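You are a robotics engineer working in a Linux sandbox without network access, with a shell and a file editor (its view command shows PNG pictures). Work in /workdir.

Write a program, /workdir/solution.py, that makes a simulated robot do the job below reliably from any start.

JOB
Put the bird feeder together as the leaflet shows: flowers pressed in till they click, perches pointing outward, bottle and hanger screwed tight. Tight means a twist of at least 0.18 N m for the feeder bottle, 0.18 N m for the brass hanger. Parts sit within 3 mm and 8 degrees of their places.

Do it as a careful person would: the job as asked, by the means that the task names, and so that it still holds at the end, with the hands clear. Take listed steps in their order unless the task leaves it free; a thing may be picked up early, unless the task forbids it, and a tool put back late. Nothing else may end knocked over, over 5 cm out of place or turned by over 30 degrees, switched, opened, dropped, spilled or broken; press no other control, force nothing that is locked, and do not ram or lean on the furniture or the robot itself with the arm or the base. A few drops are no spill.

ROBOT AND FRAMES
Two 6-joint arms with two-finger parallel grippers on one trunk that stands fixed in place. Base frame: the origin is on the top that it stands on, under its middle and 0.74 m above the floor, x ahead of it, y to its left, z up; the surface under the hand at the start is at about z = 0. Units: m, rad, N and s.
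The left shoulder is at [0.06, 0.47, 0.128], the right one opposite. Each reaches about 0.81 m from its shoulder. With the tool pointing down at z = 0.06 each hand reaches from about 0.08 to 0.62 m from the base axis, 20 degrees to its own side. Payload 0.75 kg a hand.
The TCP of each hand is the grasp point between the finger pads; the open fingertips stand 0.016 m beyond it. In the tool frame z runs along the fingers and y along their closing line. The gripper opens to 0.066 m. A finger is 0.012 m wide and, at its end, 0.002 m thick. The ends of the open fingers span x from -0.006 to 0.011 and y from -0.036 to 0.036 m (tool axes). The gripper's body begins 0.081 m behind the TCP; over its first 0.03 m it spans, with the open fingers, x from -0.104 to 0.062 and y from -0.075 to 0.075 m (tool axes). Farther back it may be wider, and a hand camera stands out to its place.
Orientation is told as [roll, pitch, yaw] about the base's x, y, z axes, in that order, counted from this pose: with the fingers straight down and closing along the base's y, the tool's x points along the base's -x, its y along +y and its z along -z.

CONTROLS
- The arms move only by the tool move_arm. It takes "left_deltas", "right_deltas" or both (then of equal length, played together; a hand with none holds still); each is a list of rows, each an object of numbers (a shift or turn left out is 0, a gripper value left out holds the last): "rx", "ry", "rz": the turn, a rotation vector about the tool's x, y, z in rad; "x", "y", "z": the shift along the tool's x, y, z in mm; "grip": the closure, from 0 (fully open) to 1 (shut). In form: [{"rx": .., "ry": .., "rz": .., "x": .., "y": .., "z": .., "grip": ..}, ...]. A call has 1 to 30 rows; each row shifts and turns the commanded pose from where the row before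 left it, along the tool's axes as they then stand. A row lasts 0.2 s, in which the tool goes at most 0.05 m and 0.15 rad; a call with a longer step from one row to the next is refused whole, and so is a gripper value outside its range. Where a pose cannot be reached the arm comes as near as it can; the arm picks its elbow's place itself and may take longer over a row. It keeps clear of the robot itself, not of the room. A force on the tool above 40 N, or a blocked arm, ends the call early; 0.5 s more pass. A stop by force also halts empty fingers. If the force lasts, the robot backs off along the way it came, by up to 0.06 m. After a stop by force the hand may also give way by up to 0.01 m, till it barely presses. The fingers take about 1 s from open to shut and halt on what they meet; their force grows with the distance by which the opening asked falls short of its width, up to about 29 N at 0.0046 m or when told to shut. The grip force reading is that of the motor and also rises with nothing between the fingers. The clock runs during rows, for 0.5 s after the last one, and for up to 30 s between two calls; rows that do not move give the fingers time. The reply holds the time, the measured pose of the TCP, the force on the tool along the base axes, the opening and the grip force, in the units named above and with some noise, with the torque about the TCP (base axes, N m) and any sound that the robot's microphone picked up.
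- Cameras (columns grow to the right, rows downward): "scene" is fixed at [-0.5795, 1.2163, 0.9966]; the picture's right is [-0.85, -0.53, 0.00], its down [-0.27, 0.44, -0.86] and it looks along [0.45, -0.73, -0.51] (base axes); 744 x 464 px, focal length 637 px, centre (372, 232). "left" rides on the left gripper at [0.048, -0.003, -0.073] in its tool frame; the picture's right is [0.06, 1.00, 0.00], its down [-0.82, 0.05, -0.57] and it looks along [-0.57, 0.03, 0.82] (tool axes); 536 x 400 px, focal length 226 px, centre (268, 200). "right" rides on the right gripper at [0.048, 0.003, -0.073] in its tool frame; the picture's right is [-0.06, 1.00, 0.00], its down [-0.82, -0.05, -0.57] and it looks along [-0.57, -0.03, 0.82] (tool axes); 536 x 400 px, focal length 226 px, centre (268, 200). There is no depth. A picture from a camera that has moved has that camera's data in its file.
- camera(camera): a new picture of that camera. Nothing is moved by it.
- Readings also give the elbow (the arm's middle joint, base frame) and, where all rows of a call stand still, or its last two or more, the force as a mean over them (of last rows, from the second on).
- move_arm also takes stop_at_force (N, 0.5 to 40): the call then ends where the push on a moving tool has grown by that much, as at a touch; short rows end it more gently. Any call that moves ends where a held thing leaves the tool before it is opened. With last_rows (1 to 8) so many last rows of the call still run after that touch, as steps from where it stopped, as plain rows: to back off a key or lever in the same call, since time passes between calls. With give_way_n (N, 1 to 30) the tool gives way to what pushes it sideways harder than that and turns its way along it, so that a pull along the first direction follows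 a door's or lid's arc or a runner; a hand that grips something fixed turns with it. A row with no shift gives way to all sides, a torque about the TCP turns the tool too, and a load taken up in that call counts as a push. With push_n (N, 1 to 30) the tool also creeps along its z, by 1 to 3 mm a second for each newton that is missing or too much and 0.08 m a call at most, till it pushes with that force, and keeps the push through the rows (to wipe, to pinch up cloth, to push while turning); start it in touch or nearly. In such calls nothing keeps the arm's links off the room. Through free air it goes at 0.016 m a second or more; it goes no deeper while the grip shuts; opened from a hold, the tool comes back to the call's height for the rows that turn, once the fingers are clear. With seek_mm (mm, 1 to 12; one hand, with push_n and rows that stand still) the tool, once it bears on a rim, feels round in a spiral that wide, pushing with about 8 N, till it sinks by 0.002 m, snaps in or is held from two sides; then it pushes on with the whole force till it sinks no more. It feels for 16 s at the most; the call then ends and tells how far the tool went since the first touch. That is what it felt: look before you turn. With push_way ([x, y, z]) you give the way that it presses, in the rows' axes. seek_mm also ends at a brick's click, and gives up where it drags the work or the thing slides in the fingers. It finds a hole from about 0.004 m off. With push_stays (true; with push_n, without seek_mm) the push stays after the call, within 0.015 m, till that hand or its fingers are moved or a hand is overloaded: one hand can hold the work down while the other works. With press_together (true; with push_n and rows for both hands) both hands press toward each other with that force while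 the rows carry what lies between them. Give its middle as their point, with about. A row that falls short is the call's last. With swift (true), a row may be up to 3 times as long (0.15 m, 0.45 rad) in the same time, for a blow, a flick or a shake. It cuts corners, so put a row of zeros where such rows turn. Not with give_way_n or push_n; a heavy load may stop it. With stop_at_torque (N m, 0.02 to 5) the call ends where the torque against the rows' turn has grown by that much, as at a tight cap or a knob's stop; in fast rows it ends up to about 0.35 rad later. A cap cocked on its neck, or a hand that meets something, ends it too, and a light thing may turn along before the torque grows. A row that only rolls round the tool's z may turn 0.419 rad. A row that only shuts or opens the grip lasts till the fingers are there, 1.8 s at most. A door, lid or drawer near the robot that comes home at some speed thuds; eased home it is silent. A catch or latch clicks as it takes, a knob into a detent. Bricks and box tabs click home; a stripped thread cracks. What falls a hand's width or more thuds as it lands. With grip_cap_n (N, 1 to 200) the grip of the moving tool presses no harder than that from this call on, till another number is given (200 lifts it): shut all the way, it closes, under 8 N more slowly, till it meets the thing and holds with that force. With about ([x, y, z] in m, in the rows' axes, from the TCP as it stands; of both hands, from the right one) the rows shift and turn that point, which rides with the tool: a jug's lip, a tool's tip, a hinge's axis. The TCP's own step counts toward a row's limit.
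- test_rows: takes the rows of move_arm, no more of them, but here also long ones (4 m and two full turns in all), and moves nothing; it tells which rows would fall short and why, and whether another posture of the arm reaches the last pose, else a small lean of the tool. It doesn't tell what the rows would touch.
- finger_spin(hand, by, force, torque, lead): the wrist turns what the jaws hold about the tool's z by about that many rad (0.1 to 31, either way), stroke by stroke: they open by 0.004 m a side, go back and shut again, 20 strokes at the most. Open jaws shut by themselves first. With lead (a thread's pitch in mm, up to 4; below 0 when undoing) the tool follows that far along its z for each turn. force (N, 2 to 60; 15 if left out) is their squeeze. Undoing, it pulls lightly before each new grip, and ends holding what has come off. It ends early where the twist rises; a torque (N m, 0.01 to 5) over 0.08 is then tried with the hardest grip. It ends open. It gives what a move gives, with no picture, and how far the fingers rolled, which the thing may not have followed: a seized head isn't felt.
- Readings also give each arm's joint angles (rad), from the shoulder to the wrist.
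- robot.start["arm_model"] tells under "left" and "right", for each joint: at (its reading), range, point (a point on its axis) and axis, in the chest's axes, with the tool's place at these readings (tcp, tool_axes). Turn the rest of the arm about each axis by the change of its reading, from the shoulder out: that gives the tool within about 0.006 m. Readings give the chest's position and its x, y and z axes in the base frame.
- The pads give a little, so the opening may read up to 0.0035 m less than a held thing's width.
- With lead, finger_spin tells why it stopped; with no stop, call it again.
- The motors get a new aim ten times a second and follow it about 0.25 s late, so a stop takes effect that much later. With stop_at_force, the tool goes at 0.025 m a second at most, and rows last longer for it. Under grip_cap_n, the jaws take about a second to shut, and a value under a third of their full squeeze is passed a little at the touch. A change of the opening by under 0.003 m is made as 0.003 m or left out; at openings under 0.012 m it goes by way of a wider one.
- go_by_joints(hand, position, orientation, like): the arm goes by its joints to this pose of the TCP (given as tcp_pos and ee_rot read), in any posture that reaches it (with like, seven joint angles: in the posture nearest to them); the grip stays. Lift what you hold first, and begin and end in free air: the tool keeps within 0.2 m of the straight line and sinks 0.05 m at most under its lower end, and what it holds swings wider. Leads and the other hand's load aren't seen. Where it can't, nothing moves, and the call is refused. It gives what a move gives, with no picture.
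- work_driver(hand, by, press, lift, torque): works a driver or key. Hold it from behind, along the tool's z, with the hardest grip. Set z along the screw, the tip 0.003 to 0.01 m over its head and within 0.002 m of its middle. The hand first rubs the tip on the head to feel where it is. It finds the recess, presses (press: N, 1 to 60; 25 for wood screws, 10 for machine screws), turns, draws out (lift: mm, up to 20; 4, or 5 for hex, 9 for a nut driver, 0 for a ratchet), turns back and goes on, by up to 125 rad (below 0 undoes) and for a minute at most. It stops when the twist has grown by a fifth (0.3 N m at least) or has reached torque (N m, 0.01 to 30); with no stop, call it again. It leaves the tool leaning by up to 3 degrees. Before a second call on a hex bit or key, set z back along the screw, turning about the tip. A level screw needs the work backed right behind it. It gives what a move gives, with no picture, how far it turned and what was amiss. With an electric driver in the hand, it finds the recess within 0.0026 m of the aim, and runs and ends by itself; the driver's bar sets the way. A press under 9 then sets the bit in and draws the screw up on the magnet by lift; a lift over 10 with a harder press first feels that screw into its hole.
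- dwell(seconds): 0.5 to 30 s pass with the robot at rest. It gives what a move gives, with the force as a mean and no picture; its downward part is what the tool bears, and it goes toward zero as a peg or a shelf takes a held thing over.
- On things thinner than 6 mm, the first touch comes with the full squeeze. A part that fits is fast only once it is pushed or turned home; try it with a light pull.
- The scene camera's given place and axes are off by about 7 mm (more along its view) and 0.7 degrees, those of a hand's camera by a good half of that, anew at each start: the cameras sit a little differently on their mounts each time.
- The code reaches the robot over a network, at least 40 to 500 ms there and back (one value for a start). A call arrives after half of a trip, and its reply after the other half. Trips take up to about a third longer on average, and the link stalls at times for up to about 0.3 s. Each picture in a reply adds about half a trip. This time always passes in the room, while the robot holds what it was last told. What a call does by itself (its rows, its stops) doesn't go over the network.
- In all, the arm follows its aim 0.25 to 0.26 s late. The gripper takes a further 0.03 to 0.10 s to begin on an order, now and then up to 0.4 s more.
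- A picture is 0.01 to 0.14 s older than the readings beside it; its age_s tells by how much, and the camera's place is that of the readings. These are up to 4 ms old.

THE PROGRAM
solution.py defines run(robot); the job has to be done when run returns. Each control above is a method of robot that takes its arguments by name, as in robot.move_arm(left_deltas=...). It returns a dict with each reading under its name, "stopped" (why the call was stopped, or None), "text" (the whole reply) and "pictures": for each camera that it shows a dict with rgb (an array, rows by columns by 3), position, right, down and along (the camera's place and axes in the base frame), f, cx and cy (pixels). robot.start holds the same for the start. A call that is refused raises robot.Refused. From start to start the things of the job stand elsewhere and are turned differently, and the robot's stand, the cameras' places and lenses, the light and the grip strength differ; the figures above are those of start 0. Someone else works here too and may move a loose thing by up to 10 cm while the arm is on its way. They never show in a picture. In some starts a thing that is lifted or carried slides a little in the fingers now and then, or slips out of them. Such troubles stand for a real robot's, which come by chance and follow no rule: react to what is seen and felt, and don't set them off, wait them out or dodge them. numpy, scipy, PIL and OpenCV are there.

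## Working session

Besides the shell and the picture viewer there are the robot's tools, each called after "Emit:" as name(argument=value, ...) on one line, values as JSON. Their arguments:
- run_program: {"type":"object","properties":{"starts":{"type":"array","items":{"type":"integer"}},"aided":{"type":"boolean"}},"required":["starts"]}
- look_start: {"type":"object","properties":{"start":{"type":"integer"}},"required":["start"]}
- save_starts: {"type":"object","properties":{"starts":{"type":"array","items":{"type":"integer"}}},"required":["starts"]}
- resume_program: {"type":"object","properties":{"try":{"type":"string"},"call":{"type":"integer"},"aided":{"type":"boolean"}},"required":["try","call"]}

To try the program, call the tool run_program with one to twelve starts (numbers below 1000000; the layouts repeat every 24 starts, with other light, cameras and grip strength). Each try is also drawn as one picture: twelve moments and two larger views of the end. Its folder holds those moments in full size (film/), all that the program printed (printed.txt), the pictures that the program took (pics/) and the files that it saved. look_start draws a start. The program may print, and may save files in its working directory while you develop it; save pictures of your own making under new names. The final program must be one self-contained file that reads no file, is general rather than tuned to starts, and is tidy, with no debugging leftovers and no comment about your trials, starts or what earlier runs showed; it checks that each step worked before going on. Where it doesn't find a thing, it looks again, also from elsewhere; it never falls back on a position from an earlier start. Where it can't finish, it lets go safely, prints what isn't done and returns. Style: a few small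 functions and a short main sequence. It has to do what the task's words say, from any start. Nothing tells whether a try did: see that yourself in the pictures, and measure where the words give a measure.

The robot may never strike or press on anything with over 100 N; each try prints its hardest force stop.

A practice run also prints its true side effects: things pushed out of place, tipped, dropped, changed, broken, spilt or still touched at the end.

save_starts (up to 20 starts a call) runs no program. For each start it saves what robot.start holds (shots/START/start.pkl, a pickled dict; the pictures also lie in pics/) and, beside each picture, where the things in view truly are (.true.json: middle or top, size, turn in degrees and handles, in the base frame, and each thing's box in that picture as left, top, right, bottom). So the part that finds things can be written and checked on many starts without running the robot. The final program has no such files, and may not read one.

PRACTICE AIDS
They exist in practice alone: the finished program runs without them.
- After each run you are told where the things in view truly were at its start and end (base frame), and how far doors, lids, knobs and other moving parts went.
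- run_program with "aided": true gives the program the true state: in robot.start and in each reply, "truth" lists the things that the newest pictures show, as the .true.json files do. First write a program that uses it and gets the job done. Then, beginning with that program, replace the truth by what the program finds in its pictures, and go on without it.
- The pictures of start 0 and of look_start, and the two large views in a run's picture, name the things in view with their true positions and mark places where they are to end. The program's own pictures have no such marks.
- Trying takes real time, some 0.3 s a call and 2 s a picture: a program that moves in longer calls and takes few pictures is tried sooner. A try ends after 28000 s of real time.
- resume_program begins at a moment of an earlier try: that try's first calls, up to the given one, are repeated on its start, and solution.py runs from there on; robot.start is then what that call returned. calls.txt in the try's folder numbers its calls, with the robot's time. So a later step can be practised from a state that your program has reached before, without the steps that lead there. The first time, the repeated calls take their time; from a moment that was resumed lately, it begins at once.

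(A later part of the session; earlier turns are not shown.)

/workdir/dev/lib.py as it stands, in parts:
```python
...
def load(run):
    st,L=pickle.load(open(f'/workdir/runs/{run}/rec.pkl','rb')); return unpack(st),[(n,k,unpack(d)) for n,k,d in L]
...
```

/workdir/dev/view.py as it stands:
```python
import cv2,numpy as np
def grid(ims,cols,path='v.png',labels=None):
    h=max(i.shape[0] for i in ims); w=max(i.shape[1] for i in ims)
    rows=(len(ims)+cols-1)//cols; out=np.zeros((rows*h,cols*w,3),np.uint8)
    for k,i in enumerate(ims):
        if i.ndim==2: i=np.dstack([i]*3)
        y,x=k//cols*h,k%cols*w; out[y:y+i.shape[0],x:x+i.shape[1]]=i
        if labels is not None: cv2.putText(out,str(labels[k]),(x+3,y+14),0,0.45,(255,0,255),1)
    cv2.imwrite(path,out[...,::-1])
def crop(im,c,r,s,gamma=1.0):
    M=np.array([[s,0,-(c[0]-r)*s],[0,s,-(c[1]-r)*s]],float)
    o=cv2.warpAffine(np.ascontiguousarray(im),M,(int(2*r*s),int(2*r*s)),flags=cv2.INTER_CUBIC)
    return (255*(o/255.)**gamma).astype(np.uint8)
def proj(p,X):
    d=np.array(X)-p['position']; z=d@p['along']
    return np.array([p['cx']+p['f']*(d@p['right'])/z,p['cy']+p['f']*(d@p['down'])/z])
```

```bash
cd /workdir && grep -v "close " runs/026_start47/out.txt | cut -c1-170 | awk '/CHECKPOINT bottle0/{f=1} f' 
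```

```text
#455 CHECKPOINT bottle0 455
#459 plan bottle [267.5  454.94  28.31] 90 left tilts 25 25 None [280.   396.5   29.17]
#465 pick bottle left miss [-1.05 -0.11 -1.22] q 0.47 open 0.0569 24.3
#468 held bottle [ 0.07 -0.06  0.12] [-0.06 -0.16 -0.23] q 0.48 134 135 open 0.0569
#470 put [-1.11  0.54 -0.59] [-2.1, 3.5, -2.2]
#474 plan bottle [276.95 474.59  27.99] 90 left tilts 30 60 None [280. 475.   0.]
#480 pick bottle left miss [ 1.04  0.31 -0.52] q 0.61 open 0.0562 24.6
#484 held bottle [-0.91 -0.16 -0.56] [-0.09  0.18  0.73] q 0.66 254 253 open 0.0562
#486 put [ 2.29 -1.18 -1.43] [-1.4, -1.0, 0.7]
#490 plan bottle [281.49 477.33  75.65] 0 left tilts 0 0 0 [292.43  58.33  38.73]
#495 pick bottle left miss [ 0.91 -0.58 -0.72] q 0.62 open 0.0564 25.0
#498 held bottle [-0.34 -0.15 -0.84] [ 0.2   0.35 -0.55] q 0.55 180 178 open 0.0564
#498 dish [-0.04 -0.01  0.78] [-0.71 -0.3   0.06] 0.69 172
#507 lined [-0.35 -0.06 -0.56]
#511 lower [-0.34 -0.46  9.04] [4.6, -9.4, 19.1] 0
#512 borne [291.76  57.72 152.36] q5 -2.758 F [8.3, -12.8, 20.4] twist -0.042 open 0.0564 25.0 brace [-0.4, 0.7, -0.4]
#514 first turn [292.61  58.83 149.34] q5 2.799 F [-2.4, 5.6, 7.5] twist 0.04 open 0.0564 25.3 brace [-0.7, -0.3, 0.4]
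#515 held bottle [ 0.1   0.07 -0.3 ] [ 0.24  0.41 -0.22] q 0.54 178 181 open 0.0564
#515 over [-1.24 -1.19  7.06] [-0.5   0.33 41.88]
#519 in place bottle [ 0.33  0.37 -0.18] [ 0.17 -0.17 -0.57] 0.43 106 colour 0.95 dish 0.59
#522 dish [-0.06  0.06 -0.07] [-0.02 -0.03 -0.04] 0.59 293
#524 regrip miss [ 0.53 -0.67 -0.27]
#526 regripped [291.54  59.42 150.57] q5 -2.799 F [1.2, -3.0, 0.9] twist -0.014 open 0.0562 19.6 brace [0.6, -0.2, 0.4]
#528 stroke [291.44  59.32 149.57] q5 -1.755 F [2.1, -5.0, 15.9] twist 0.058 open 0.0562 19.7 brace [-0.2, 0.3, 0.2]
#529 stroke [291.33  59.63 148.88] q5 -0.691 F [3.1, -4.2, 17.0] twist 0.05 open 0.0562 20.0 brace [0.2, -0.5, 0.8]
#530 stroke [291.42  59.93 148.38] q5 0.37 F [1.4, -2.6, 13.3] twist 0.023 open 0.0562 19.3 brace [-0.1, -0.5, -0.1]
#531 stroke [291.62  59.73 147.88] q5 1.427 F [1.8, -4.1, 13.9] twist 0.018 open 0.0562 19.3 brace [-0.2, 0.1, -1.1]
#532 stroke [291.43  59.63 147.29] q5 2.487 F [0.7, 0.3, 10.3] twist 0.039 open 0.0562 19.3 brace [0.9, -0.1, 0.0]
#535 dish [-0.01  0.21  0.14] [ 0.07  0.05 -0.11] 0.6 372
#536 regrip miss [-0.21 -0.14 -1.  ]
#538 regripped [291.62  59.23 148.06] q5 -2.792 F [1.9, -3.9, 1.3] twist -0.021 open 0.0571 19.5 brace [0.6, -0.1, 0.0]
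#540 stroke [291.12  59.33 147.07] q5 -1.751 F [4.0, -6.1, 17.5] twist 0.008 open 0.0571 19.1 brace [0.0, -0.1, 0.3]
#541 stroke [290.82  59.93 146.49] q5 -0.691 F [-0.6, 1.6, 13.8] twist 0.065 open 0.0571 19.3 brace [0.4, 0.0, 0.2]
#542 stroke [291.22  60.33 146.1 ] q5 0.369 F [-3.4, 5.3, 9.5] twist 0.029 open 0.0571 19.3 brace [-0.7, 0.0, 1.1]
#543 stroke [291.72  60.03 145.6 ] q5 1.431 F [3.0, -6.6, 15.0] twist 0.02 open 0.0571 18.9 brace [0.0, -0.4, -0.1]
#544 stroke [291.72  59.63 145.09] q5 2.489 F [0.2, 0.3, 9.9] twist 0.047 open 0.0571 19.3 brace [-0.1, -0.1, -0.6]
#547 dish [-0.05  0.13 -0.17] [-0.01  0.02 -0.18] 0.6 375
#548 regrip miss [0.44 0.28 0.31]
#550 regripped [291.81  59.43 144.57] q5 -2.798 F [0.2, -0.2, 0.3] twist 0.003 open 0.0562 19.8 brace [-0.9, 0.2, 0.0]
#552 stroke [291.11  59.43 143.78] q5 -1.752 F [3.9, -6.3, 17.3] twist 0.047 open 0.0562 19.7 brace [1.2, -0.1, -0.6]
#553 stroke [290.91  60.23 143.3 ] q5 -0.692 F [3.0, -7.3, 19.1] twist 0.029 open 0.0562 19.6 brace [-1.1, 0.0, 0.1]
#554 stroke [292.19  61.34 142.72] q5 0.339 F [-0.4, 2.0, 12.1] twist 0.543 open 0.0564 20.8 brace [0.2, -0.5, -1.0]
#559 in place perch [-0.15  0.08 -0.53] [-0.15  0.53  1.42] 0.56 48 colour 0.81 dish 0.63
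#559 in place perch [-0.05  0.38 -0.53] [-0.14  0.31  0.13] 0.58 40 colour 0.4 dish 0.63
#559 in place perch [0.16 0.2  0.9 ] [0.07 0.09 1.19] 0.55 29 colour 0.73 dish 0.63
#559 in place perch [-0.18 -0.21 -0.91] [0.63 0.3  2.04] 0.55 31 colour 0.57 dish 0.63
#559 CHECKPOINT moat0 559
#561 plan moat [ 62.7  230.24  10.73] 0 left tilts 15 15 0 [293.06  61.28 158.3 ]
#567 pick moat left miss [-0.82  0.68 -1.35] q 0.92 open 0.0523 13.8
#571 held moat [-0.2   0.08  0.04] [ 0.   -0.03 -0.26] q 0.82 234 234 open 0.0523
#571 dish [-0.1   0.07  0.56] [ 0.06 -0.06 -0.32] 0.48 155
#573 lined [0.11 0.42 0.23]
#590 lower [0.76 0.24 0.45] [2.2, -3.1, 5.7] 0
#592 held moat [-0.02  0.02 -0.01] [ 0.05 -0.01 -0.02] q 0.77 221 221 open 0.0523
#592 over [-0.38  0.94  0.38] [0.2  0.25 0.02]
#595 in place moat [0.09 0.06 0.  ] [ 0.24 -0.4  -0.16] 0.83 221 colour 0.88 dish 0.79
#595 CHECKPOINT hanger0 595
#599 plan hanger [494.36 -69.61   8.64] 109 right tilts 26 27 None [ 463.94 -150.84   16.98]
#606 pick hanger right miss [0.25 0.16 0.35] q 0.75 open 0.025 25.0
#609 held hanger [-0.42 -0.59 -0.26] [ 0.01 -0.07 -0.34] q 0.66 114 115 open 0.025
#611 put [ 1.17 -0.83 -0.48] [12.0, 15.9, 3.8]
#617 plan hanger [ 474.99 -169.38    8.64] 108 right tilts 43 37 None [184.46 -85.46   6.14]
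#625 pick hanger right miss [-0.36  0.64 -0.32] q 0.75 open 0.025 25.0
#629 held hanger [-0.15 -0.52  0.34] [ 0.05  0.01 -0.05] q 0.65 101 103 open 0.025
#631 put [-1.52 -0.13 -1.14] [-4.1, -4.8, -1.8]
#636 plan hanger [187.79 -86.66  22.57] 1 left tilts 1 0 11 [292.46  61.5  183.82]
#645 pick hanger left miss [-0.01  1.06 -3.36] q 0.69 open 0.025 25.9
#649 held hanger [ 0.   -0.06 -0.03] [-0.01  0.05 -0.92] q 0.61 61 62 open 0.025
#649 dish [-0.06 -0.19 -0.1 ] [-0.06  0.02  0.15] 0.79 315
#651 lined [ 0.51 -0.02 -1.19]
#656 lower [0.81 0.63 8.37] [10.6, -18.6, 9.7] 0
#657 borne [293.    61.43 203.39] q5 -2.744 F [4.4, -10.1, 17.9] twist 0.002 open 0.025 24.8 brace [1.8, -0.5, 0.5]
#659 first turn [292.6   61.43 201.73] q5 2.793 F [-7.6, 13.4, 0.2] twist 0.057 open 0.025 25.0 brace [0.6, 0.3, -0.7]
#660 held hanger [ 0.06 -0.09 -0.62] [-0.05  0.03 -1.07] q 0.61 63 51 open 0.025
#660 over [0.07 0.27 3.73] [ 0.16  0.67 43.92]
#664 in place hanger [-0.38 -0.03 -1.16] [ 0.37  1.25 -0.68] 0.47 45 colour 0.87 dish 0.61
#666 dish [-0.02 -0.09  0.17] [-0.02  0.01  0.17] 0.6 272
#669 regrip miss [0.54 0.89 1.19]
#671 regripped [292.7   60.73 202.49] q5 -2.8 F [-0.7, 1.9, -0.1] twist 0.009 open 0.025 24.6 brace [0.7, -0.2, 0.0]
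#673 stroke [292.    60.93 201.2 ] q5 -1.754 F [0.6, -4.4, 18.5] twist 0.066 open 0.025 24.6 brace [0.2, -0.1, -0.2]
#674 stroke [292.09  61.53 200.91] q5 -0.697 F [-4.3, 6.9, 10.3] twist 0.054 open 0.025 25.4 brace [-0.3, 0.2, 0.3]
#675 stroke [292.59  62.03 200.44] q5 0.365 F [4.6, -7.4, 21.3] twist 0.05 open 0.025 25.3 brace [0.1, 0.6, -0.2]
#676 stroke [293.48  61.93 200.15] q5 1.432 F [1.9, -2.8, 16.5] twist 0.082 open 0.025 24.9 brace [0.5, 0.0, -0.2]
#677 stroke [293.39  61.14 199.72] q5 2.492 F [4.9, -7.8, 17.8] twist 0.032 open 0.025 24.7 brace [0.2, -0.9, 0.1]
#680 dish [ 0.   -0.12 -0.05] [-0.01  0.   -0.09] 0.56 252
#682 regrip miss [ 1.06  0.41 -0.51]
#684 regripped [292.8   60.63 200.67] q5 -2.805 F [-3.8, 6.7, -1.2] twist 0.006 open 0.024 24.9 brace [-0.3, 0.5, 0.4]
#686 stroke [291.8   60.53 198.2 ] q5 -1.755 F [-1.4, 1.8, 14.6] twist 0.039 open 0.0233 24.8 brace [0.6, 0.3, -0.5]
#687 stroke [291.69  61.83 197.74] q5 -0.7 F [0.4, -1.3, 16.2] twist 0.019 open 0.0233 25.2 brace [0.8, 0.5, -0.2]
#688 stroke [292.79  62.44 197.36] q5 0.364 F [3.1, -6.0, 20.4] twist 0.004 open 0.0233 24.4 brace [1.0, 0.2, 0.3]
#689 stroke [293.78  61.94 197.04] q5 1.426 F [7.3, -10.1, 22.3] twist 0.062 open 0.0233 25.0 brace [0.2, 0.7, -0.1]
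#690 stroke [293.88  61.05 196.81] q5 2.482 F [1.8, -3.5, 13.5] twist 0.093 open 0.0233 25.2 brace [0.0, 0.1, 0.4]
#693 dish [ 0.31 -0.09 -0.07] [0.01 0.02 0.19] 0.54 245
#697 regrip miss [ 0.22 -0.93  1.24]
#699 regripped [293.09  60.94 199.25] q5 -2.797 F [0.0, -0.9, -0.3] twist 0.031 open 0.024 24.6 brace [0.4, -0.5, 0.6]
#701 stroke [292.19  61.14 197.57] q5 -1.75 F [-0.5, -1.4, 15.1] twist 0.057 open 0.0233 24.6 brace [-0.7, 0.5, -0.3]
#702 stroke [291.88  61.74 197.3 ] q5 -0.696 F [-4.0, 6.2, 10.3] twist 0.053 open 0.0233 25.4 brace [-0.3, 0.6, -0.2]
#703 stroke [292.28  62.24 196.62] q5 0.369 F [-4.1, 8.4, 8.4] twist 0.051 open 0.0233 25.1 brace [0.0, 0.0, -0.1]
#704 stroke [293.17  62.25 196.52] q5 1.429 F [-4.6, 7.9, 8.3] twist 0.076 open 0.0233 25.0 brace [0.0, 1.2, 0.0]
#705 stroke [293.18  61.55 196.3 ] q5 2.488 F [-1.4, 0.3, 11.3] twist 0.069 open 0.0233 25.2 brace [0.0, 0.2, 0.2]
#708 dish [-0.55  0.29 -0.  ] [-0.01  0.05 -0.48] 0.55 251
#712 regrip miss [ 0.5  -0.06  1.19]
#714 regripped [292.48  61.64 198.57] q5 -2.796 F [0.1, 0.6, -0.4] twist -0.0 open 0.0247 24.7 brace [0.7, -0.6, 0.5]
#716 stroke [292.18  61.34 195.39] q5 -1.748 F [-0.1, -1.5, 12.3] twist 0.02 open 0.0233 25.0 brace [-0.1, -0.1, -0.1]
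#717 stroke [291.97  61.84 195.11] q5 -0.686 F [1.7, -2.7, 13.7] twist 0.068 open 0.0233 25.5 brace [0.0, 1.0, 0.9]
#718 stroke [292.28  62.45 194.74] q5 0.367 F [2.7, -4.3, 16.2] twist 0.048 open 0.0233 25.0 brace [0.0, -0.7, -0.4]
#719 stroke [294.05  63.56 193.19] q5 1.412 F [2.4, -4.9, 13.8] twist 0.294 open 0.0247 25.5 brace [-0.3, 0.2, 0.6]
#720 tighten [294.25  63.56 193.09] q5 1.428 F [-3.2, 7.5, 7.4] twist 0.263 open 0.0245 24.8 brace [-0.2, 1.2, 0.0]
#721 tighten [294.25  63.66 193.  ] q5 1.443 F [-6.0, 12.6, 2.9] twist 0.273 open 0.0245 24.7 brace [0.5, 0.2, -0.3]
#723 tighten [296.42  64.88 187.78] q5 1.501 F [2.0, 0.7, 15.2] twist 0.048 open 0.0235 24.8 brace [-0.2, -1.2, -1.0]
#724 tighten [297.69  66.19 184.72] q5 1.542 F [1.5, 0.2, 11.9] twist 0.192 open 0.0216 25.1 brace [-0.3, -0.3, -0.7]
#725 tighten [295.8   64.98 184.57] q5 1.591 F [-2.6, 7.6, 6.8] twist 0.187 open 0.0216 24.6 brace [-0.3, -0.6, 1.3]
#726 tighten [296.3   64.48 184.37] q5 1.633 F [4.6, -5.7, 16.2] twist 0.294 open 0.0214 24.9 brace [-0.1, -0.2, -0.3]
#729 dish [-2.52  0.82  0.48] [ 0.11  0.26 -4.87] 0.5 223
#736 regrip miss [-1.31  1.05  6.44]
#738 regripped [287.43  59.23 193.08] q5 -2.8 F [-1.9, -0.7, 0.4] twist -0.048 open 0.0233 25.3 brace [0.9, 0.2, 0.1]
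#740 stroke [281.31  57.01 188.03] q5 -1.763 F [-4.9, 3.2, 8.8] twist 0.183 open 0.0228 25.0 brace [-0.8, 0.7, -0.2]
#741 tighten [281.11  57.01 187.93] q5 -1.743 F [-5.0, 1.9, 11.5] twist 0.232 open 0.0226 25.6 brace [-0.5, -0.6, -0.2]
#742 tighten [281.01  57.01 187.83] q5 -1.724 F [-5.1, 1.7, 10.7] twist 0.253 open 0.0226 24.7 brace [-0.3, 0.3, -0.3]
#744 tighten [280.22  57.01 183.11] q5 -1.673 F [-1.7, 4.2, 14.6] twist 0.147 open 0.0209 25.0 brace [-0.7, 1.2, -0.1]
#745 tighten [280.32  57.11 182.61] q5 -1.637 F [3.2, -5.3, 23.0] twist 0.217 open 0.0209 25.3 brace [0.5, 0.6, 0.4]
#746 tighten [280.42  57.42 182.11] q5 -1.608 F [3.0, -6.1, 19.1] twist 0.248 open 0.0206 25.2 brace [-0.2, 0.3, 1.8]
#747 tighten [280.61  57.62 182.02] q5 -1.579 F [1.4, -2.7, 18.1] twist 0.401 open 0.0206 25.2 brace [0.6, -0.4, 0.0]
#754 STOP move_arm stopped in row 18 (right hand): the force on the tool passed its limit at 40 N (the readings are from after the stop); the commanded pose is now the me
#756 STOP move_arm stopped in row 5 (right hand): the force on the tool passed its limit at 40 N (the readings are from after the stop); the commanded pose is now the mea
#792 SETBACK the dish is not to be seen
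#822 SETBACK the dish is not to be seen
#851 SETBACK the dish is not to be seen
#883 SETBACK the dish is not to be seen
#912 SETBACK the dish is not to be seen
#942 SETBACK the dish is not to be seen
#970 SETBACK the dish is not to be seen
#1002 SETBACK the dish is not to be seen
#1030 SETBACK the dish is not to be seen
#1058 SETBACK the dish is not to be seen
#1058 TROUBLE there were too many setbacks
```

View /workdir/runs/026_start47/film.png

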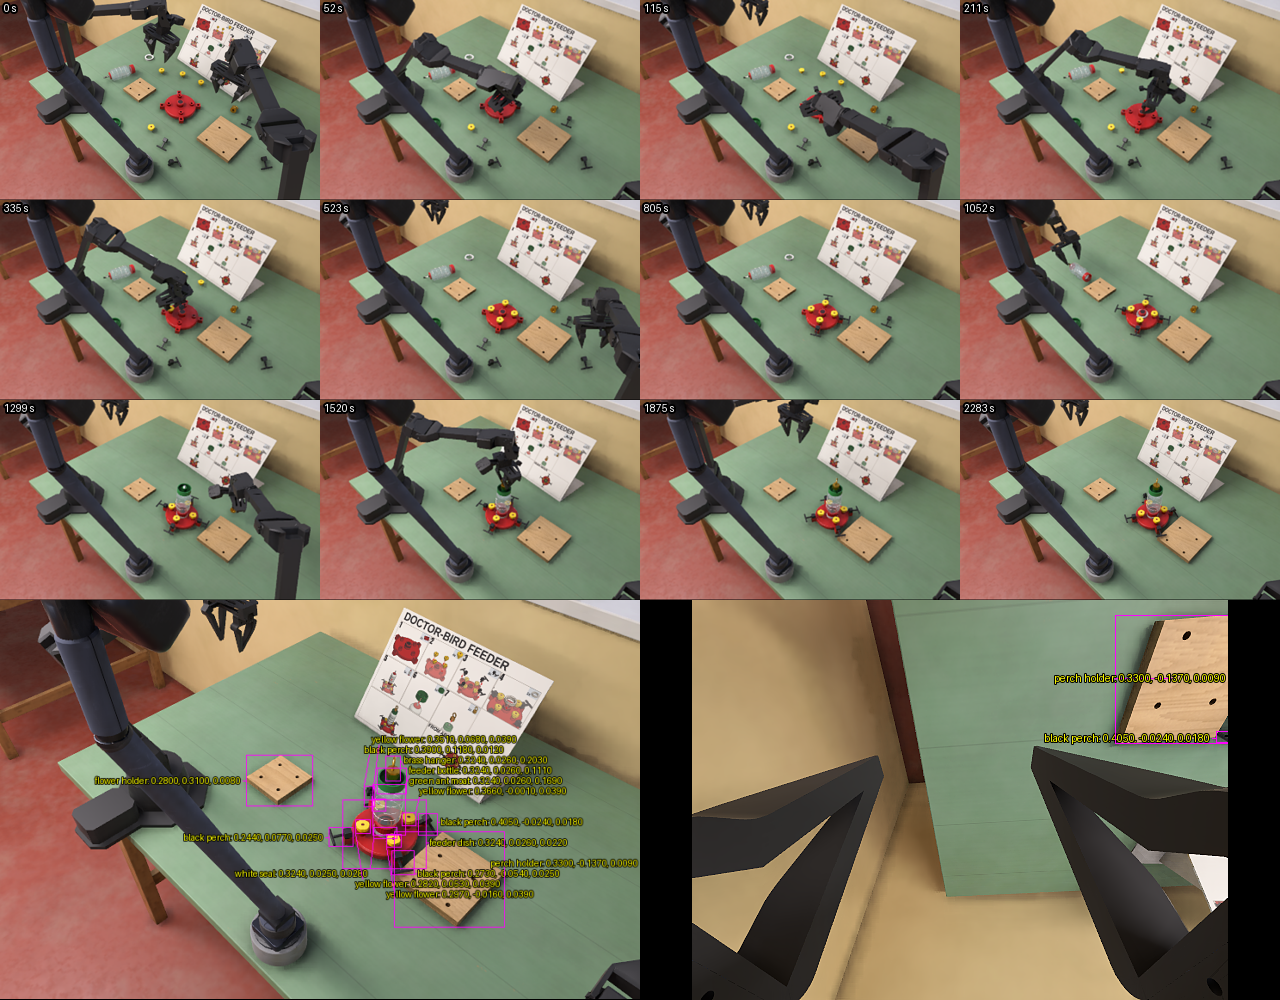

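```bash
cd /workdir/dev && cat tr.py; sed -n '744,764p' ../runs/026_start47/calls.txt | cut -c1-260; python show.py 026_start47 666 680 708 729 760 764 n=3 s=1.1 f=0
```

```text
# tr.py run from to [names]
from lib import *
run=os.path.basename(glob.glob(f'/workdir/runs/{sys.argv[1]}*')[0]); a,b=int(sys.argv[2]),int(sys.argv[3]); names=sys.argv[4:]
st,L=pickle.load(open(f'/workdir/runs/{run}/rec.pkl','rb')); base=pickle.load(open(f'/workdir/runs/{run}/fits.pkl','rb'))[0]
for n in range(a,b+1):
    name,k,d=L[n-1-base]
    if isinstance(d,str): print(n,d); continue
    if name=='camera':
        print(n,'camera',k['camera'],[(t['name'].split()[-1],np.round(np.array(t['centre'])*1000,1).tolist(),{x:t[x] for x in t if x not in('name','centre','size','box','handles','top')}) for t in d.get('truth',[]) if any(x in t['name'] for x in names)]); continue
    h='left' if 'left_deltas' in k or k.get('hand')=='left' else 'right'; o='left' if h=='right' else 'right'
    print(n,name[:4],h,len(k.get(h+'_deltas',[])),{x:v for x,v in k.items() if x in('push_n','grip_cap_n','stop_at_torque','seek_mm')},np.array(d[h+'_tcp_pos'])*1000,'q5',d[h+'_joint angles'][6],'F',d[h+'_ft_force'],'T',d[h+'_torque'],'op',d[h+'_opening'],'|',np.array(d[o+'_tcp_pos'])*1000,d[o+'_ft_force'],d[o+'_torque'][2])
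744 1581.2 s move_arm
745 1582.2 s move_arm
746 1583.3 s move_arm
747 1584.3 s move_arm
748 1585.6 s move_arm
749 1591.6 s move_arm
750 1593.8 s move_arm
751 1595.6 s go_by_joints
752 1600.4 s move_arm
753 1607.3 s move_arm
754 1611.5 s move_arm
755 1612.7 s go_by_joints
756 1614.4 s move_arm
757 1615.6 s go_by_joints
758 1617.7 s move_arm
759 1618.0 s camera
760 1620.8 s move_arm
761 1627.6 s move_arm
762 1632.2 s move_arm
763 1633.3 s go_by_joints
764 1638.6 s move_arm
```

View /workdir/v.png

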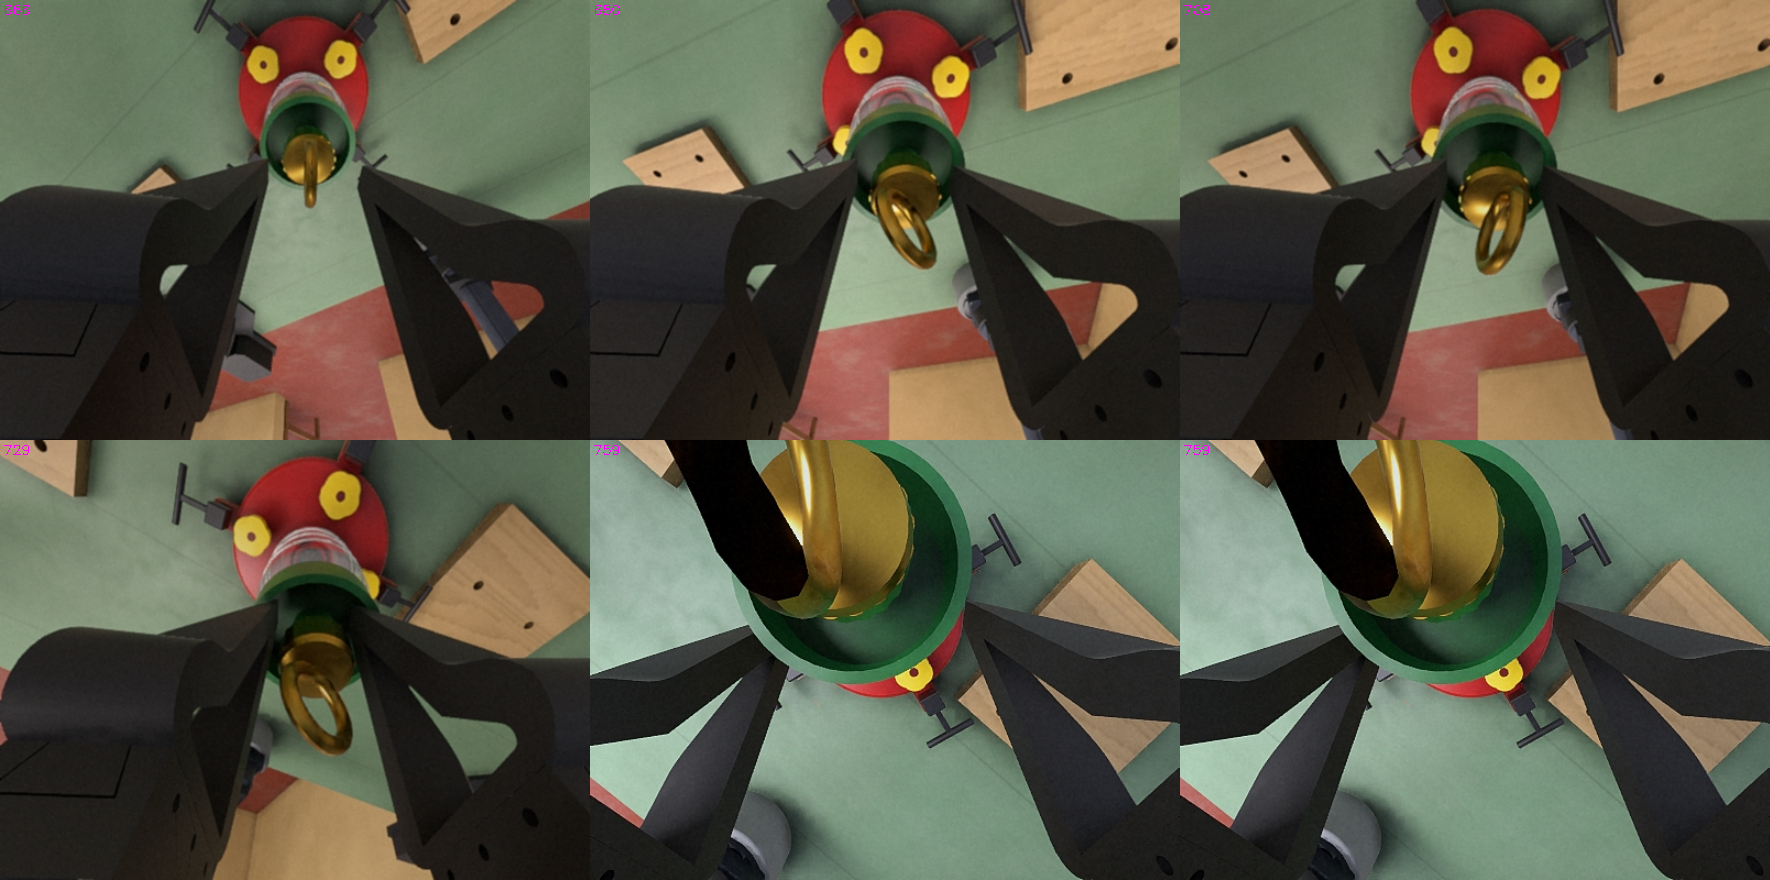

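```bash
cd /workdir/dev && python tr.py 026_start47 714 768 dish hanger perch | cut -c1-420; python - <<'EOF'
from lib import *
st,L=pickle.load(open('/workdir/runs/026_start47/rec.pkl','rb'))
for n in (751,754,756): print(n,L[n-1][2]['text'][:900]); 
EOF
```

```text
714 move left 2 {'grip_cap_n': 200} [290.4  53.8 199.5] q5 2.796 F [0.1, 0.6, -0.4] T [0.04, -0.02, 0.0] op 0.0247 | [ 296.8 -476.2  301. ] [0.7, -0.6, 0.5] -0.02
715 move left 3 {} [290.4  53.8 198.9] q5 2.796 F [5.7, -8.2, 20.1] T [0.34, 0.23, -0.04] op 0.0247 | [ 296.8 -476.2  301. ] [0.4, 0.9, 0.0] 0.0
716 move left 3 {} [290.1  53.5 196.3] q5 1.747 F [-0.1, -1.5, 12.3] T [-0.23, -0.22, 0.03] op 0.0233 | [ 296.8 -476.2  301. ] [-0.1, -0.1, -0.1] 0.0
717 move left 3 {} [289.9  54.  196. ] q5 0.686 F [1.7, -2.7, 13.7] T [-0.08, -0.02, 0.07] op 0.0233 | [ 296.8 -476.2  301. ] [0.0, 1.0, 0.9] -0.02
718 move left 3 {} [290.2  54.6 195.6] q5 -0.368 F [2.7, -4.3, 16.2] T [0.35, 0.18, 0.04] op 0.0233 | [ 296.8 -476.2  301. ] [0.0, -0.7, -0.4] -0.01
719 move left 3 {} [292.   55.7 194. ] q5 -1.414 F [2.4, -4.9, 13.8] T [0.18, 0.15, 0.29] op 0.0247 | [ 296.8 -476.2  301. ] [-0.3, 0.2, 0.6] 0.01
720 move left 1 {} [292.2  55.7 193.9] q5 -1.428 F [-3.2, 7.5, 7.4] T [-0.23, -0.26, 0.27] op 0.0245 | [ 296.8 -476.2  301. ] [-0.2, 1.2, 0.0] 0.01
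721 move left 1 {} [292.2  55.8 193.8] q5 -1.443 F [-6.0, 12.6, 2.9] T [-0.37, -0.24, 0.28] op 0.0245 | [ 296.8 -476.2  301. ] [0.5, 0.2, -0.3] -0.01
722 move left 4 {} [292.7  55.8 191.9] q5 -1.456 F [3.5, -3.4, 19.5] T [0.1, 0.11, 0.05] op 0.0245 | [ 296.8 -476.2  301. ] [0.6, 0.4, 0.3] 0.01
723 move left 1 {} [294.4  57.  188.5] q5 -1.501 F [2.0, 0.7, 15.2] T [-0.29, -0.03, 0.05] op 0.0235 | [ 296.8 -476.2  301. ] [-0.2, -1.2, -1.0] -0.03
724 move left 1 {} [295.7  58.3 185.4] q5 -1.543 F [1.5, 0.2, 11.9] T [0.27, -0.02, 0.19] op 0.0216 | [ 296.8 -476.2  301. ] [-0.3, -0.3, -0.7] -0.03
725 move left 1 {} [293.8  57.1 185.3] q5 -1.592 F [-2.6, 7.6, 6.8] T [-0.07, -0.24, 0.19] op 0.0216 | [ 296.8 -476.2  301. ] [-0.3, -0.6, 1.3] 0.01
726 move left 1 {} [294.3  56.6 185.1] q5 -1.634 F [4.6, -5.7, 16.2] T [0.14, 0.16, 0.29] op 0.0214 | [ 296.8 -476.2  301. ] [-0.1, -0.2, -0.3] -0.03
727 move left 2 {} [294.5  57.  185.3] q5 -1.649 F [2.0, -0.9, 2.8] T [0.21, 0.02, 0.06] op 0.0214 | [ 296.8 -476.2  301. ] [0.4, 0.4, -0.1] 0.01
728 move left 2 {'grip_cap_n': 200} [292.6  56.1 185.9] q5 -1.646 F [1.2, -4.4, 3.4] T [-0.02, 0.01, 0.03] op 0.0293 | [ 296.8 -476.2  301. ] [-0.1, -0.8, -0.1] -0.01
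729 camera left [('dish', [292.0, 58.0, 22.0], {'yaw': -82.0, 'tilt': 0, 'foot_top_z': [0.0, 0.044]}), ('perch', [279.0, 153.0, 25.0], {'yaw': 98.0, 'tilt': 5, 'foot_top_z': [0.009, 0.042]}), ('perch', [386.0, 71.0, 25.0], {'yaw': 9.0, 'tilt': 3, 'foot_top_z': [0.01, 0.041]}), ('perch', [304.0, -36.0, 25.0], {'yaw': -81.0, 'tilt': 4, 'foot_top_z': [0.009, 0.041]}), ('perch', [197.0, 46.0, 25.0], {'yaw': -173.0, 'tilt
730 move left 4 {} [291.2  56.  186.4] q5 -1.648 F [1.1, 2.6, 0.3] T [0.27, -0.06, -0.05] op 0.03 | [ 296.8 -476.2  301. ] [0.3, 0.2, 0.0] -0.02
731 move left 4 {} [290.9  55.8 186.5] q5 -1.642 F [6.0, -6.4, 5.7] T [0.34, 0.23, -0.02] op 0.0302 | [ 296.8 -476.2  301. ] [-0.6, 0.2, -0.4] 0.0
732 move left 4 {} [290.   55.3 187.1] q5 -1.646 F [0.6, 0.8, -0.7] T [-0.01, -0.19, 0.0] op 0.0305 | [ 296.8 -476.2  301. ] [0.4, -0.8, 0.0] 0.01
733 move left 5 {} [287.   53.4 192.6] q5 -1.642 F [-1.4, 4.4, -7.2] T [0.21, 0.22, -0.02] op 0.0307 | [ 296.8 -476.2  301. ] [0.0, 0.0, -0.4] -0.02
734 move left 4 {} [287.  52. 193.] q5 -1.642 F [5.6, -11.2, 0.4] T [0.35, 0.08, -0.01] op 0.031 | [ 296.8 -476.2  301.1] [0.0, 0.4, -0.1] -0.04
735 move left 4 {} [288.5  53.3 193.1] q5 -1.644 F [3.9, -5.0, -1.9] T [0.26, 0.21, -0.06] op 0.031 | [ 296.8 -476.2  301.1] [-0.8, -0.2, 0.3] -0.03
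736 move left 4 {} [287.9  52.3 193. ] q5 -1.644 F [6.1, -9.4, -0.2] T [0.12, 0.11, 0.0] op 0.0312 | [ 296.8 -476.2  301.1] [0.2, -0.6, 0.3] 0.01
737 move left 11 {} [285.5  51.4 193.8] q5 2.791 F [2.3, -4.7, -1.1] T [0.01, 0.12, -0.03] op 0.0382 | [ 296.8 -476.2  301.1] [-0.4, -0.3, -0.6] -0.04
738 move left 2 {'grip_cap_n': 200} [285.3  51.4 194. ] q5 2.8 F [-1.9, -0.7, 0.4] T [-0.26, -0.05, -0.04] op 0.0233 | [ 296.8 -476.2  301.1] [0.9, 0.2, 0.1] 0.03
739 move left 3 {} [284.7  49.9 192.6] q5 2.798 F [-2.1, 5.3, 8.7] T [-0.43, -0.2, -0.01] op 0.0233 | [ 296.8 -476.2  301.1] [-0.4, -1.1, 0.1] -0.04
740 move left 3 {} [279.1  49.2 188.9] q5 1.761 F [-4.9, 3.2, 8.8] T [-0.12, -0.11, 0.19] op 0.0228 | [ 296.8 -476.2  301.1] [-0.8, 0.7, -0.2] -0.01
741 move left 1 {} [278.9  49.2 188.8] q5 1.742 F [-5.0, 1.9, 11.5] T [0.13, -0.1, 0.23] op 0.0226 | [ 296.8 -476.2  301.1] [-0.5, -0.6, -0.2] -0.05
742 move left 1 {} [278.8  49.2 188.7] q5 1.724 F [-5.1, 1.7, 10.7] T [0.13, -0.09, 0.25] op 0.0226 | [ 296.8 -476.2  301.1] [-0.3, 0.3, -0.3] -0.04
743 move left 4 {} [277.9  48.8 184.9] q5 1.712 F [2.8, -6.9, 20.7] T [0.41, 0.16, -0.01] op 0.0211 | [ 296.8 -476.2  301.1] [-0.1, -0.1, 0.1] -0.02
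744 move left 1 {} [278.   49.2 183.9] q5 1.672 F [-1.7, 4.2, 14.6] T [-0.28, -0.12, 0.16] op 0.0209 | [ 296.8 -476.2  301.1] [-0.7, 1.2, -0.1] -0.01
745 move left 1 {} [278.1  49.3 183.4] q5 1.635 F [3.2, -5.3, 23.0] T [0.18, -0.06, 0.21] op 0.0209 | [ 296.8 -476.2  301.1] [0.5, 0.6, 0.4] -0.01
746 move left 1 {} [278.2  49.6 182.9] q5 1.606 F [3.0, -6.1, 19.1] T [0.19, 0.04, 0.24] op 0.0206 | [ 296.8 -476.2  301.1] [-0.2, 0.3, 1.8] 0.0
747 move left 1 {} [278.4  49.8 182.8] q5 1.58 F [1.4, -2.7, 18.1] T [-0.17, -0.15, 0.41] op 0.0206 | [ 296.8 -476.2  301.1] [0.6, -0.4, 0.0] 0.03
748 move left 2 {} [278.4  49.9 183. ] q5 1.56 F [1.9, -1.2, 1.2] T [0.23, 0.08, 0.16] op 0.0206 | [ 296.8 -476.2  301.1] [0.2, 0.0, 1.1] -0.03
749 move left 2 {'grip_cap_n': 200} [279.2  49.9 183.5] q5 1.559 F [0.1, 4.0, -1.4] T [0.02, 0.0, 0.06] op 0.025 | [ 296.8 -476.2  301.1] [0.2, -0.8, 0.6] -0.02
750 move left 7 {} [279.6  48.5 218.1] q5 1.56 F [-7.3, 15.0, -14.4] T [-0.37, -0.17, -0.03] op 0.0317 | [ 296.8 -476.2  301.1] [-0.1, 0.4, 0.0] 0.0
751 go_b left 0 {} [279.8  48.7 229.4] q5 1.56 F [-9.8, 21.0, -10.3] T [-0.27, -0.15, 0.01] op 0.0377 | [ 296.8 -476.1  301.1] [0.4, -0.1, -0.4] -0.03
752 move left 20 {} [307.2 464.6 300.2] q5 -0.042 F [5.1, -0.5, 0.6] T [0.09, -0.17, 0.04] op 0.0377 | [ 296.8 -476.1  301.1] [-0.8, -0.1, -1.6] 0.01
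753 move right 30 {} [ 366.6 -142.2  242.3] q5 -1.808 F [-9.0, -12.8, -6.2] T [-0.25, 0.39, -0.12] op 0.066 | [306.8 464.7 300.3] [3.7, -1.3, 0.6] 0.01
754 move right 19 {} [261.1  27.1 194.8] q5 -2.464 F [-1.2, -7.9, -3.3] T [0.49, 0.08, 0.14] op 0.0655 | [306.6 464.7 300.2] [-0.5, 0.5, 0.4] 0.02
755 go_b right 0 {} [261.1  26.4 221.3] q5 -2.51 F [0.8, 2.4, -7.0] T [0.16, -0.12, 0.1] op 0.0658 | [306.6 464.7 300.2] [-0.3, -0.4, -0.4] -0.01
756 move right 6 {} [256.8  29.7 195.3] q5 -2.459 F [-2.9, -10.2, -3.4] T [0.44, -0.04, 0.14] op 0.0658 | [306.6 464.7 300.1] [-0.1, 0.3, 0.7] -0.01
757 go_b right 0 {} [256.8  29.6 223.2] q5 -2.499 F [0.4, 0.1, -9.1] T [0.28, -0.17, 0.13] op 0.066 | [306.6 464.7 300.1] [-0.5, -0.4, 0.1] -0.01
758 move right 6 {} [250.3  21.4 145.8] q5 -2.489 F [-4.2, -11.1, -5.5] T [0.34, -0.16, 0.13] op 0.066 | [306.6 464.7 300.1] [-0.2, 0.1, 0.1] -0.01
759 camera right [('dish', [259.0, 39.0, 22.0], {'yaw': 72.0, 'tilt': 0, 'foot_top_z': [0.0, 0.044]}), ('perch', [231.0, -52.0, 25.0], {'yaw': -108.0, 'tilt': 5, 'foot_top_z': [0.009, 0.041]}), ('perch', [169.0, 67.0, 25.0], {'yaw': 163.0, 'tilt': 5, 'foot_top_z': [0.009, 0.041]}), ('perch', [288.0, 129.0, 25.0], {'yaw': 72.0, 'tilt': 5, 'foot_top_z': [0.009, 0.041]}), ('perch', [350.0, 10.0, 25.0], {'yaw': -18.0, 't
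760 move left 2 {'grip_cap_n': 200} [306.7 464.7 300.1] q5 -0.042 F [-0.3, -0.8, 0.7] T [-0.02, 0.03, 0.0] op 0.0655 | [250.6  22.1 146.6] [-2.8, -9.3, -4.5] 0.14
761 move right 30 {} [ 381.7 -333.5  274.8] q5 -0.948 F [12.9, 7.0, 5.5] T [0.11, -0.37, 0.08] op 0.066 | [306.7 464.7 300. ] [-0.6, 0.6, 1.2] -0.03
762 move right 19 {} [ 299.2 -476.1  300.6] q5 -0.017 F [4.5, -1.1, 3.4] T [0.04, 0.05, 0.01] op 0.066 | [306.8 464.7 299.9] [-0.8, 0.0, 1.0] -0.03
763 go_b left 0 {} [306.6 464.8 310.4] q5 -0.042 F [-8.6, -0.8, -10.4] T [0.01, -0.33, 0.02] op 0.0655 | [ 299.2 -476.1  300.5] [4.4, -1.5, 3.3] 0.0
764 move left 22 {} [281.  128.8 228.7] q5 2.227 F [3.6, -3.7, 2.7] T [0.18, 0.33, -0.12] op 0.0655 | [ 298.9 -476.   300.2] [2.6, -1.2, 2.2] 0.03
765 camera left [('dish', [324.0, 26.0, 22.0], {'yaw': 56.0, 'tilt': 0, 'foot_top_z': [0.0, 0.044]}), ('perch', [270.0, -52.0, 25.0], {'yaw': -124.0, 'tilt': 4, 'foot_top_z': [0.009, 0.041]}), ('perch', [245.0, 80.0, 25.0], {'yaw': 145.0, 'tilt': 4, 'foot_top_z': [0.009, 0.041]}), ('perch', [377.0, 106.0, 18.0], {'yaw': 57.0, 'tilt': 59, 'foot_top_z': [-0.009, 0.044]}), ('perch', [402.0, -27.0, 25.0], {'yaw': -34.0, 
766 move left 22 {} [305.8 465.3 300.5] q5 -0.042 F [-4.3, -2.0, -6.7] T [0.06, -0.37, 0.04] op 0.0655 | [ 298.7 -475.9  300.1] [2.4, -0.2, 1.7] 0.01
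767 move right 30 {} [ 354.3 -149.   252.2] q5 -1.806 F [-7.6, -12.5, -8.6] T [0.08, 0.14, -0.06] op 0.066 | [306.1 465.5 301.3] [-2.3, -1.4, -3.9] 0.01
768 move right 16 {} [237.9   7.8 223.7] q5 -2.546 F [0.6, 2.1, -1.4] T [0.03, 0.05, -0.01] op 0.066 | [306.2 465.5 301.6] [-1.5, -1.2, -3.0] 0.03
751 t: 1595.6
left_tcp_pos: [0.2798, 0.0487, 0.2294]
left_ee_rot: [0.019, 0.039, 0.48]
left_ft_force: [-9.8, 21.0, -10.3]
left_torque: [-0.27, -0.15, 0.01]
left_opening: 0.0377
left_grasp_force: 0.1
left_joint angles: [1.073, 0.452, 0.0, 0.927, 0.04, 1.782, 1.56]
left_elbow: [0.148, 0.308, 0.3721]
right_tcp_pos: [0.2968, -0.4761, 0.3011]
right_ee_rot: [-0.031, 0.012, 0.009]
right_ft_force: [0.4, -0.1, -0.4]
right_torque: [-0.01, 0.03, -0.03]
right_opening: 0.066
right_grasp_force: 0.0
right_joint angles: [0.002, -0.368, 0.0, 1.698, -0.033, 1.822, -0.016]
right_elbow: [0.008, -0.4698, 0.4292]
chest position: [0.0001, 0.0001, 0.128]
chest axes: [[1.0, 0.0, 0.0], [0.0, 1.0, 0.0], [0.0, 0.0, 1.0]]
754 t: 1611.5
left_tcp_pos: [0.3066, 0.4647, 0.3002]
left_ee_rot: [-0.023, -0.028, -0.047]
left_ft_force: [-0.5, 0.5, 0.4]
left_torque: [-0.01, 0.08, 0.02]
left_opening: 0.0377
left_grasp_force: 0.1
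left_joint angles: [0.002, -0.361, 0.0, 1.695, 0.024, 1.782, -0.04]
left_elbow: [0.0101, 0.4699, 0.4299]
right_tcp_pos: [0.2611, 0.0271, 0.1948]
right_ee_rot: [-0.009, 0.618, -2.376]
right_ft_force: [-1.2, -7.9, -3.3]
right_torque: [0.49, 0.08, 0.14]
right_opening: 0.0655
right_grasp_force: 0.0
right_joint angles: [1.292, 0.264, 0.0, 1.457, -0.372, 0.899, -2.464]
right_elbow: [0.0971, -0.34, 0.402]
right joints allow a turn about the tool's z of: [5.411, -0.524]
chest position: [0.0001, 0.0001, 0.128]
chest axes: [[1.0, 0.0, 0.0], [0.0, 1.0, 0.0], [0.0, 0.0, 1.0]]
stops so far: 1, the hardest at 40 N
stopped in row 18 (right hand): the force on the tool passed its limit at 40 N (the readings are 
756 t: 1614.4
left_tcp_pos: [0.3066, 0.4647, 0.3001]
left_ee_rot: [-0.023, -0.028, -0.047]
left_ft_force: [-0.1, 0.3, 0.7]
left_torque: [-0.04, 0.04, -0.01]
left_opening: 0.0377
left_grasp_force: 0.0
left_joint angles: [0.002, -0.361, 0.0, 1.695, 0.024, 1.782, -0.042]
left_elbow: [0.0101, 0.4699, 0.4299]
right_tcp_pos: [0.2568, 0.0297, 0.1953]
right_ee_rot: [-0.019, 0.625, -2.374]
right_ft_force: [-2.9, -10.2, -3.4]
right_torque: [0.44, -0.04, 0.14]
right_opening: 0.0658
right_grasp_force: 0.1
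right_joint angles: [1.3, 0.26, 0.0, 1.464, -0.37, 0.887, -2.459]
right_elbow: [0.0959, -0.34, 0.403]
right joints allow a turn about the tool's z of: [5.411, -0.524]
chest position: [0.0001, 0.0001, 0.128]
chest axes: [[1.0, 0.0, 0.0], [0.0, 1.0, 0.0], [0.0, 0.0, 1.0]]
stops so far: 2, the hardest at 40 N
stopped in row 5 (right hand): the force on the tool passed its limit at 40 N (the readings are f
```

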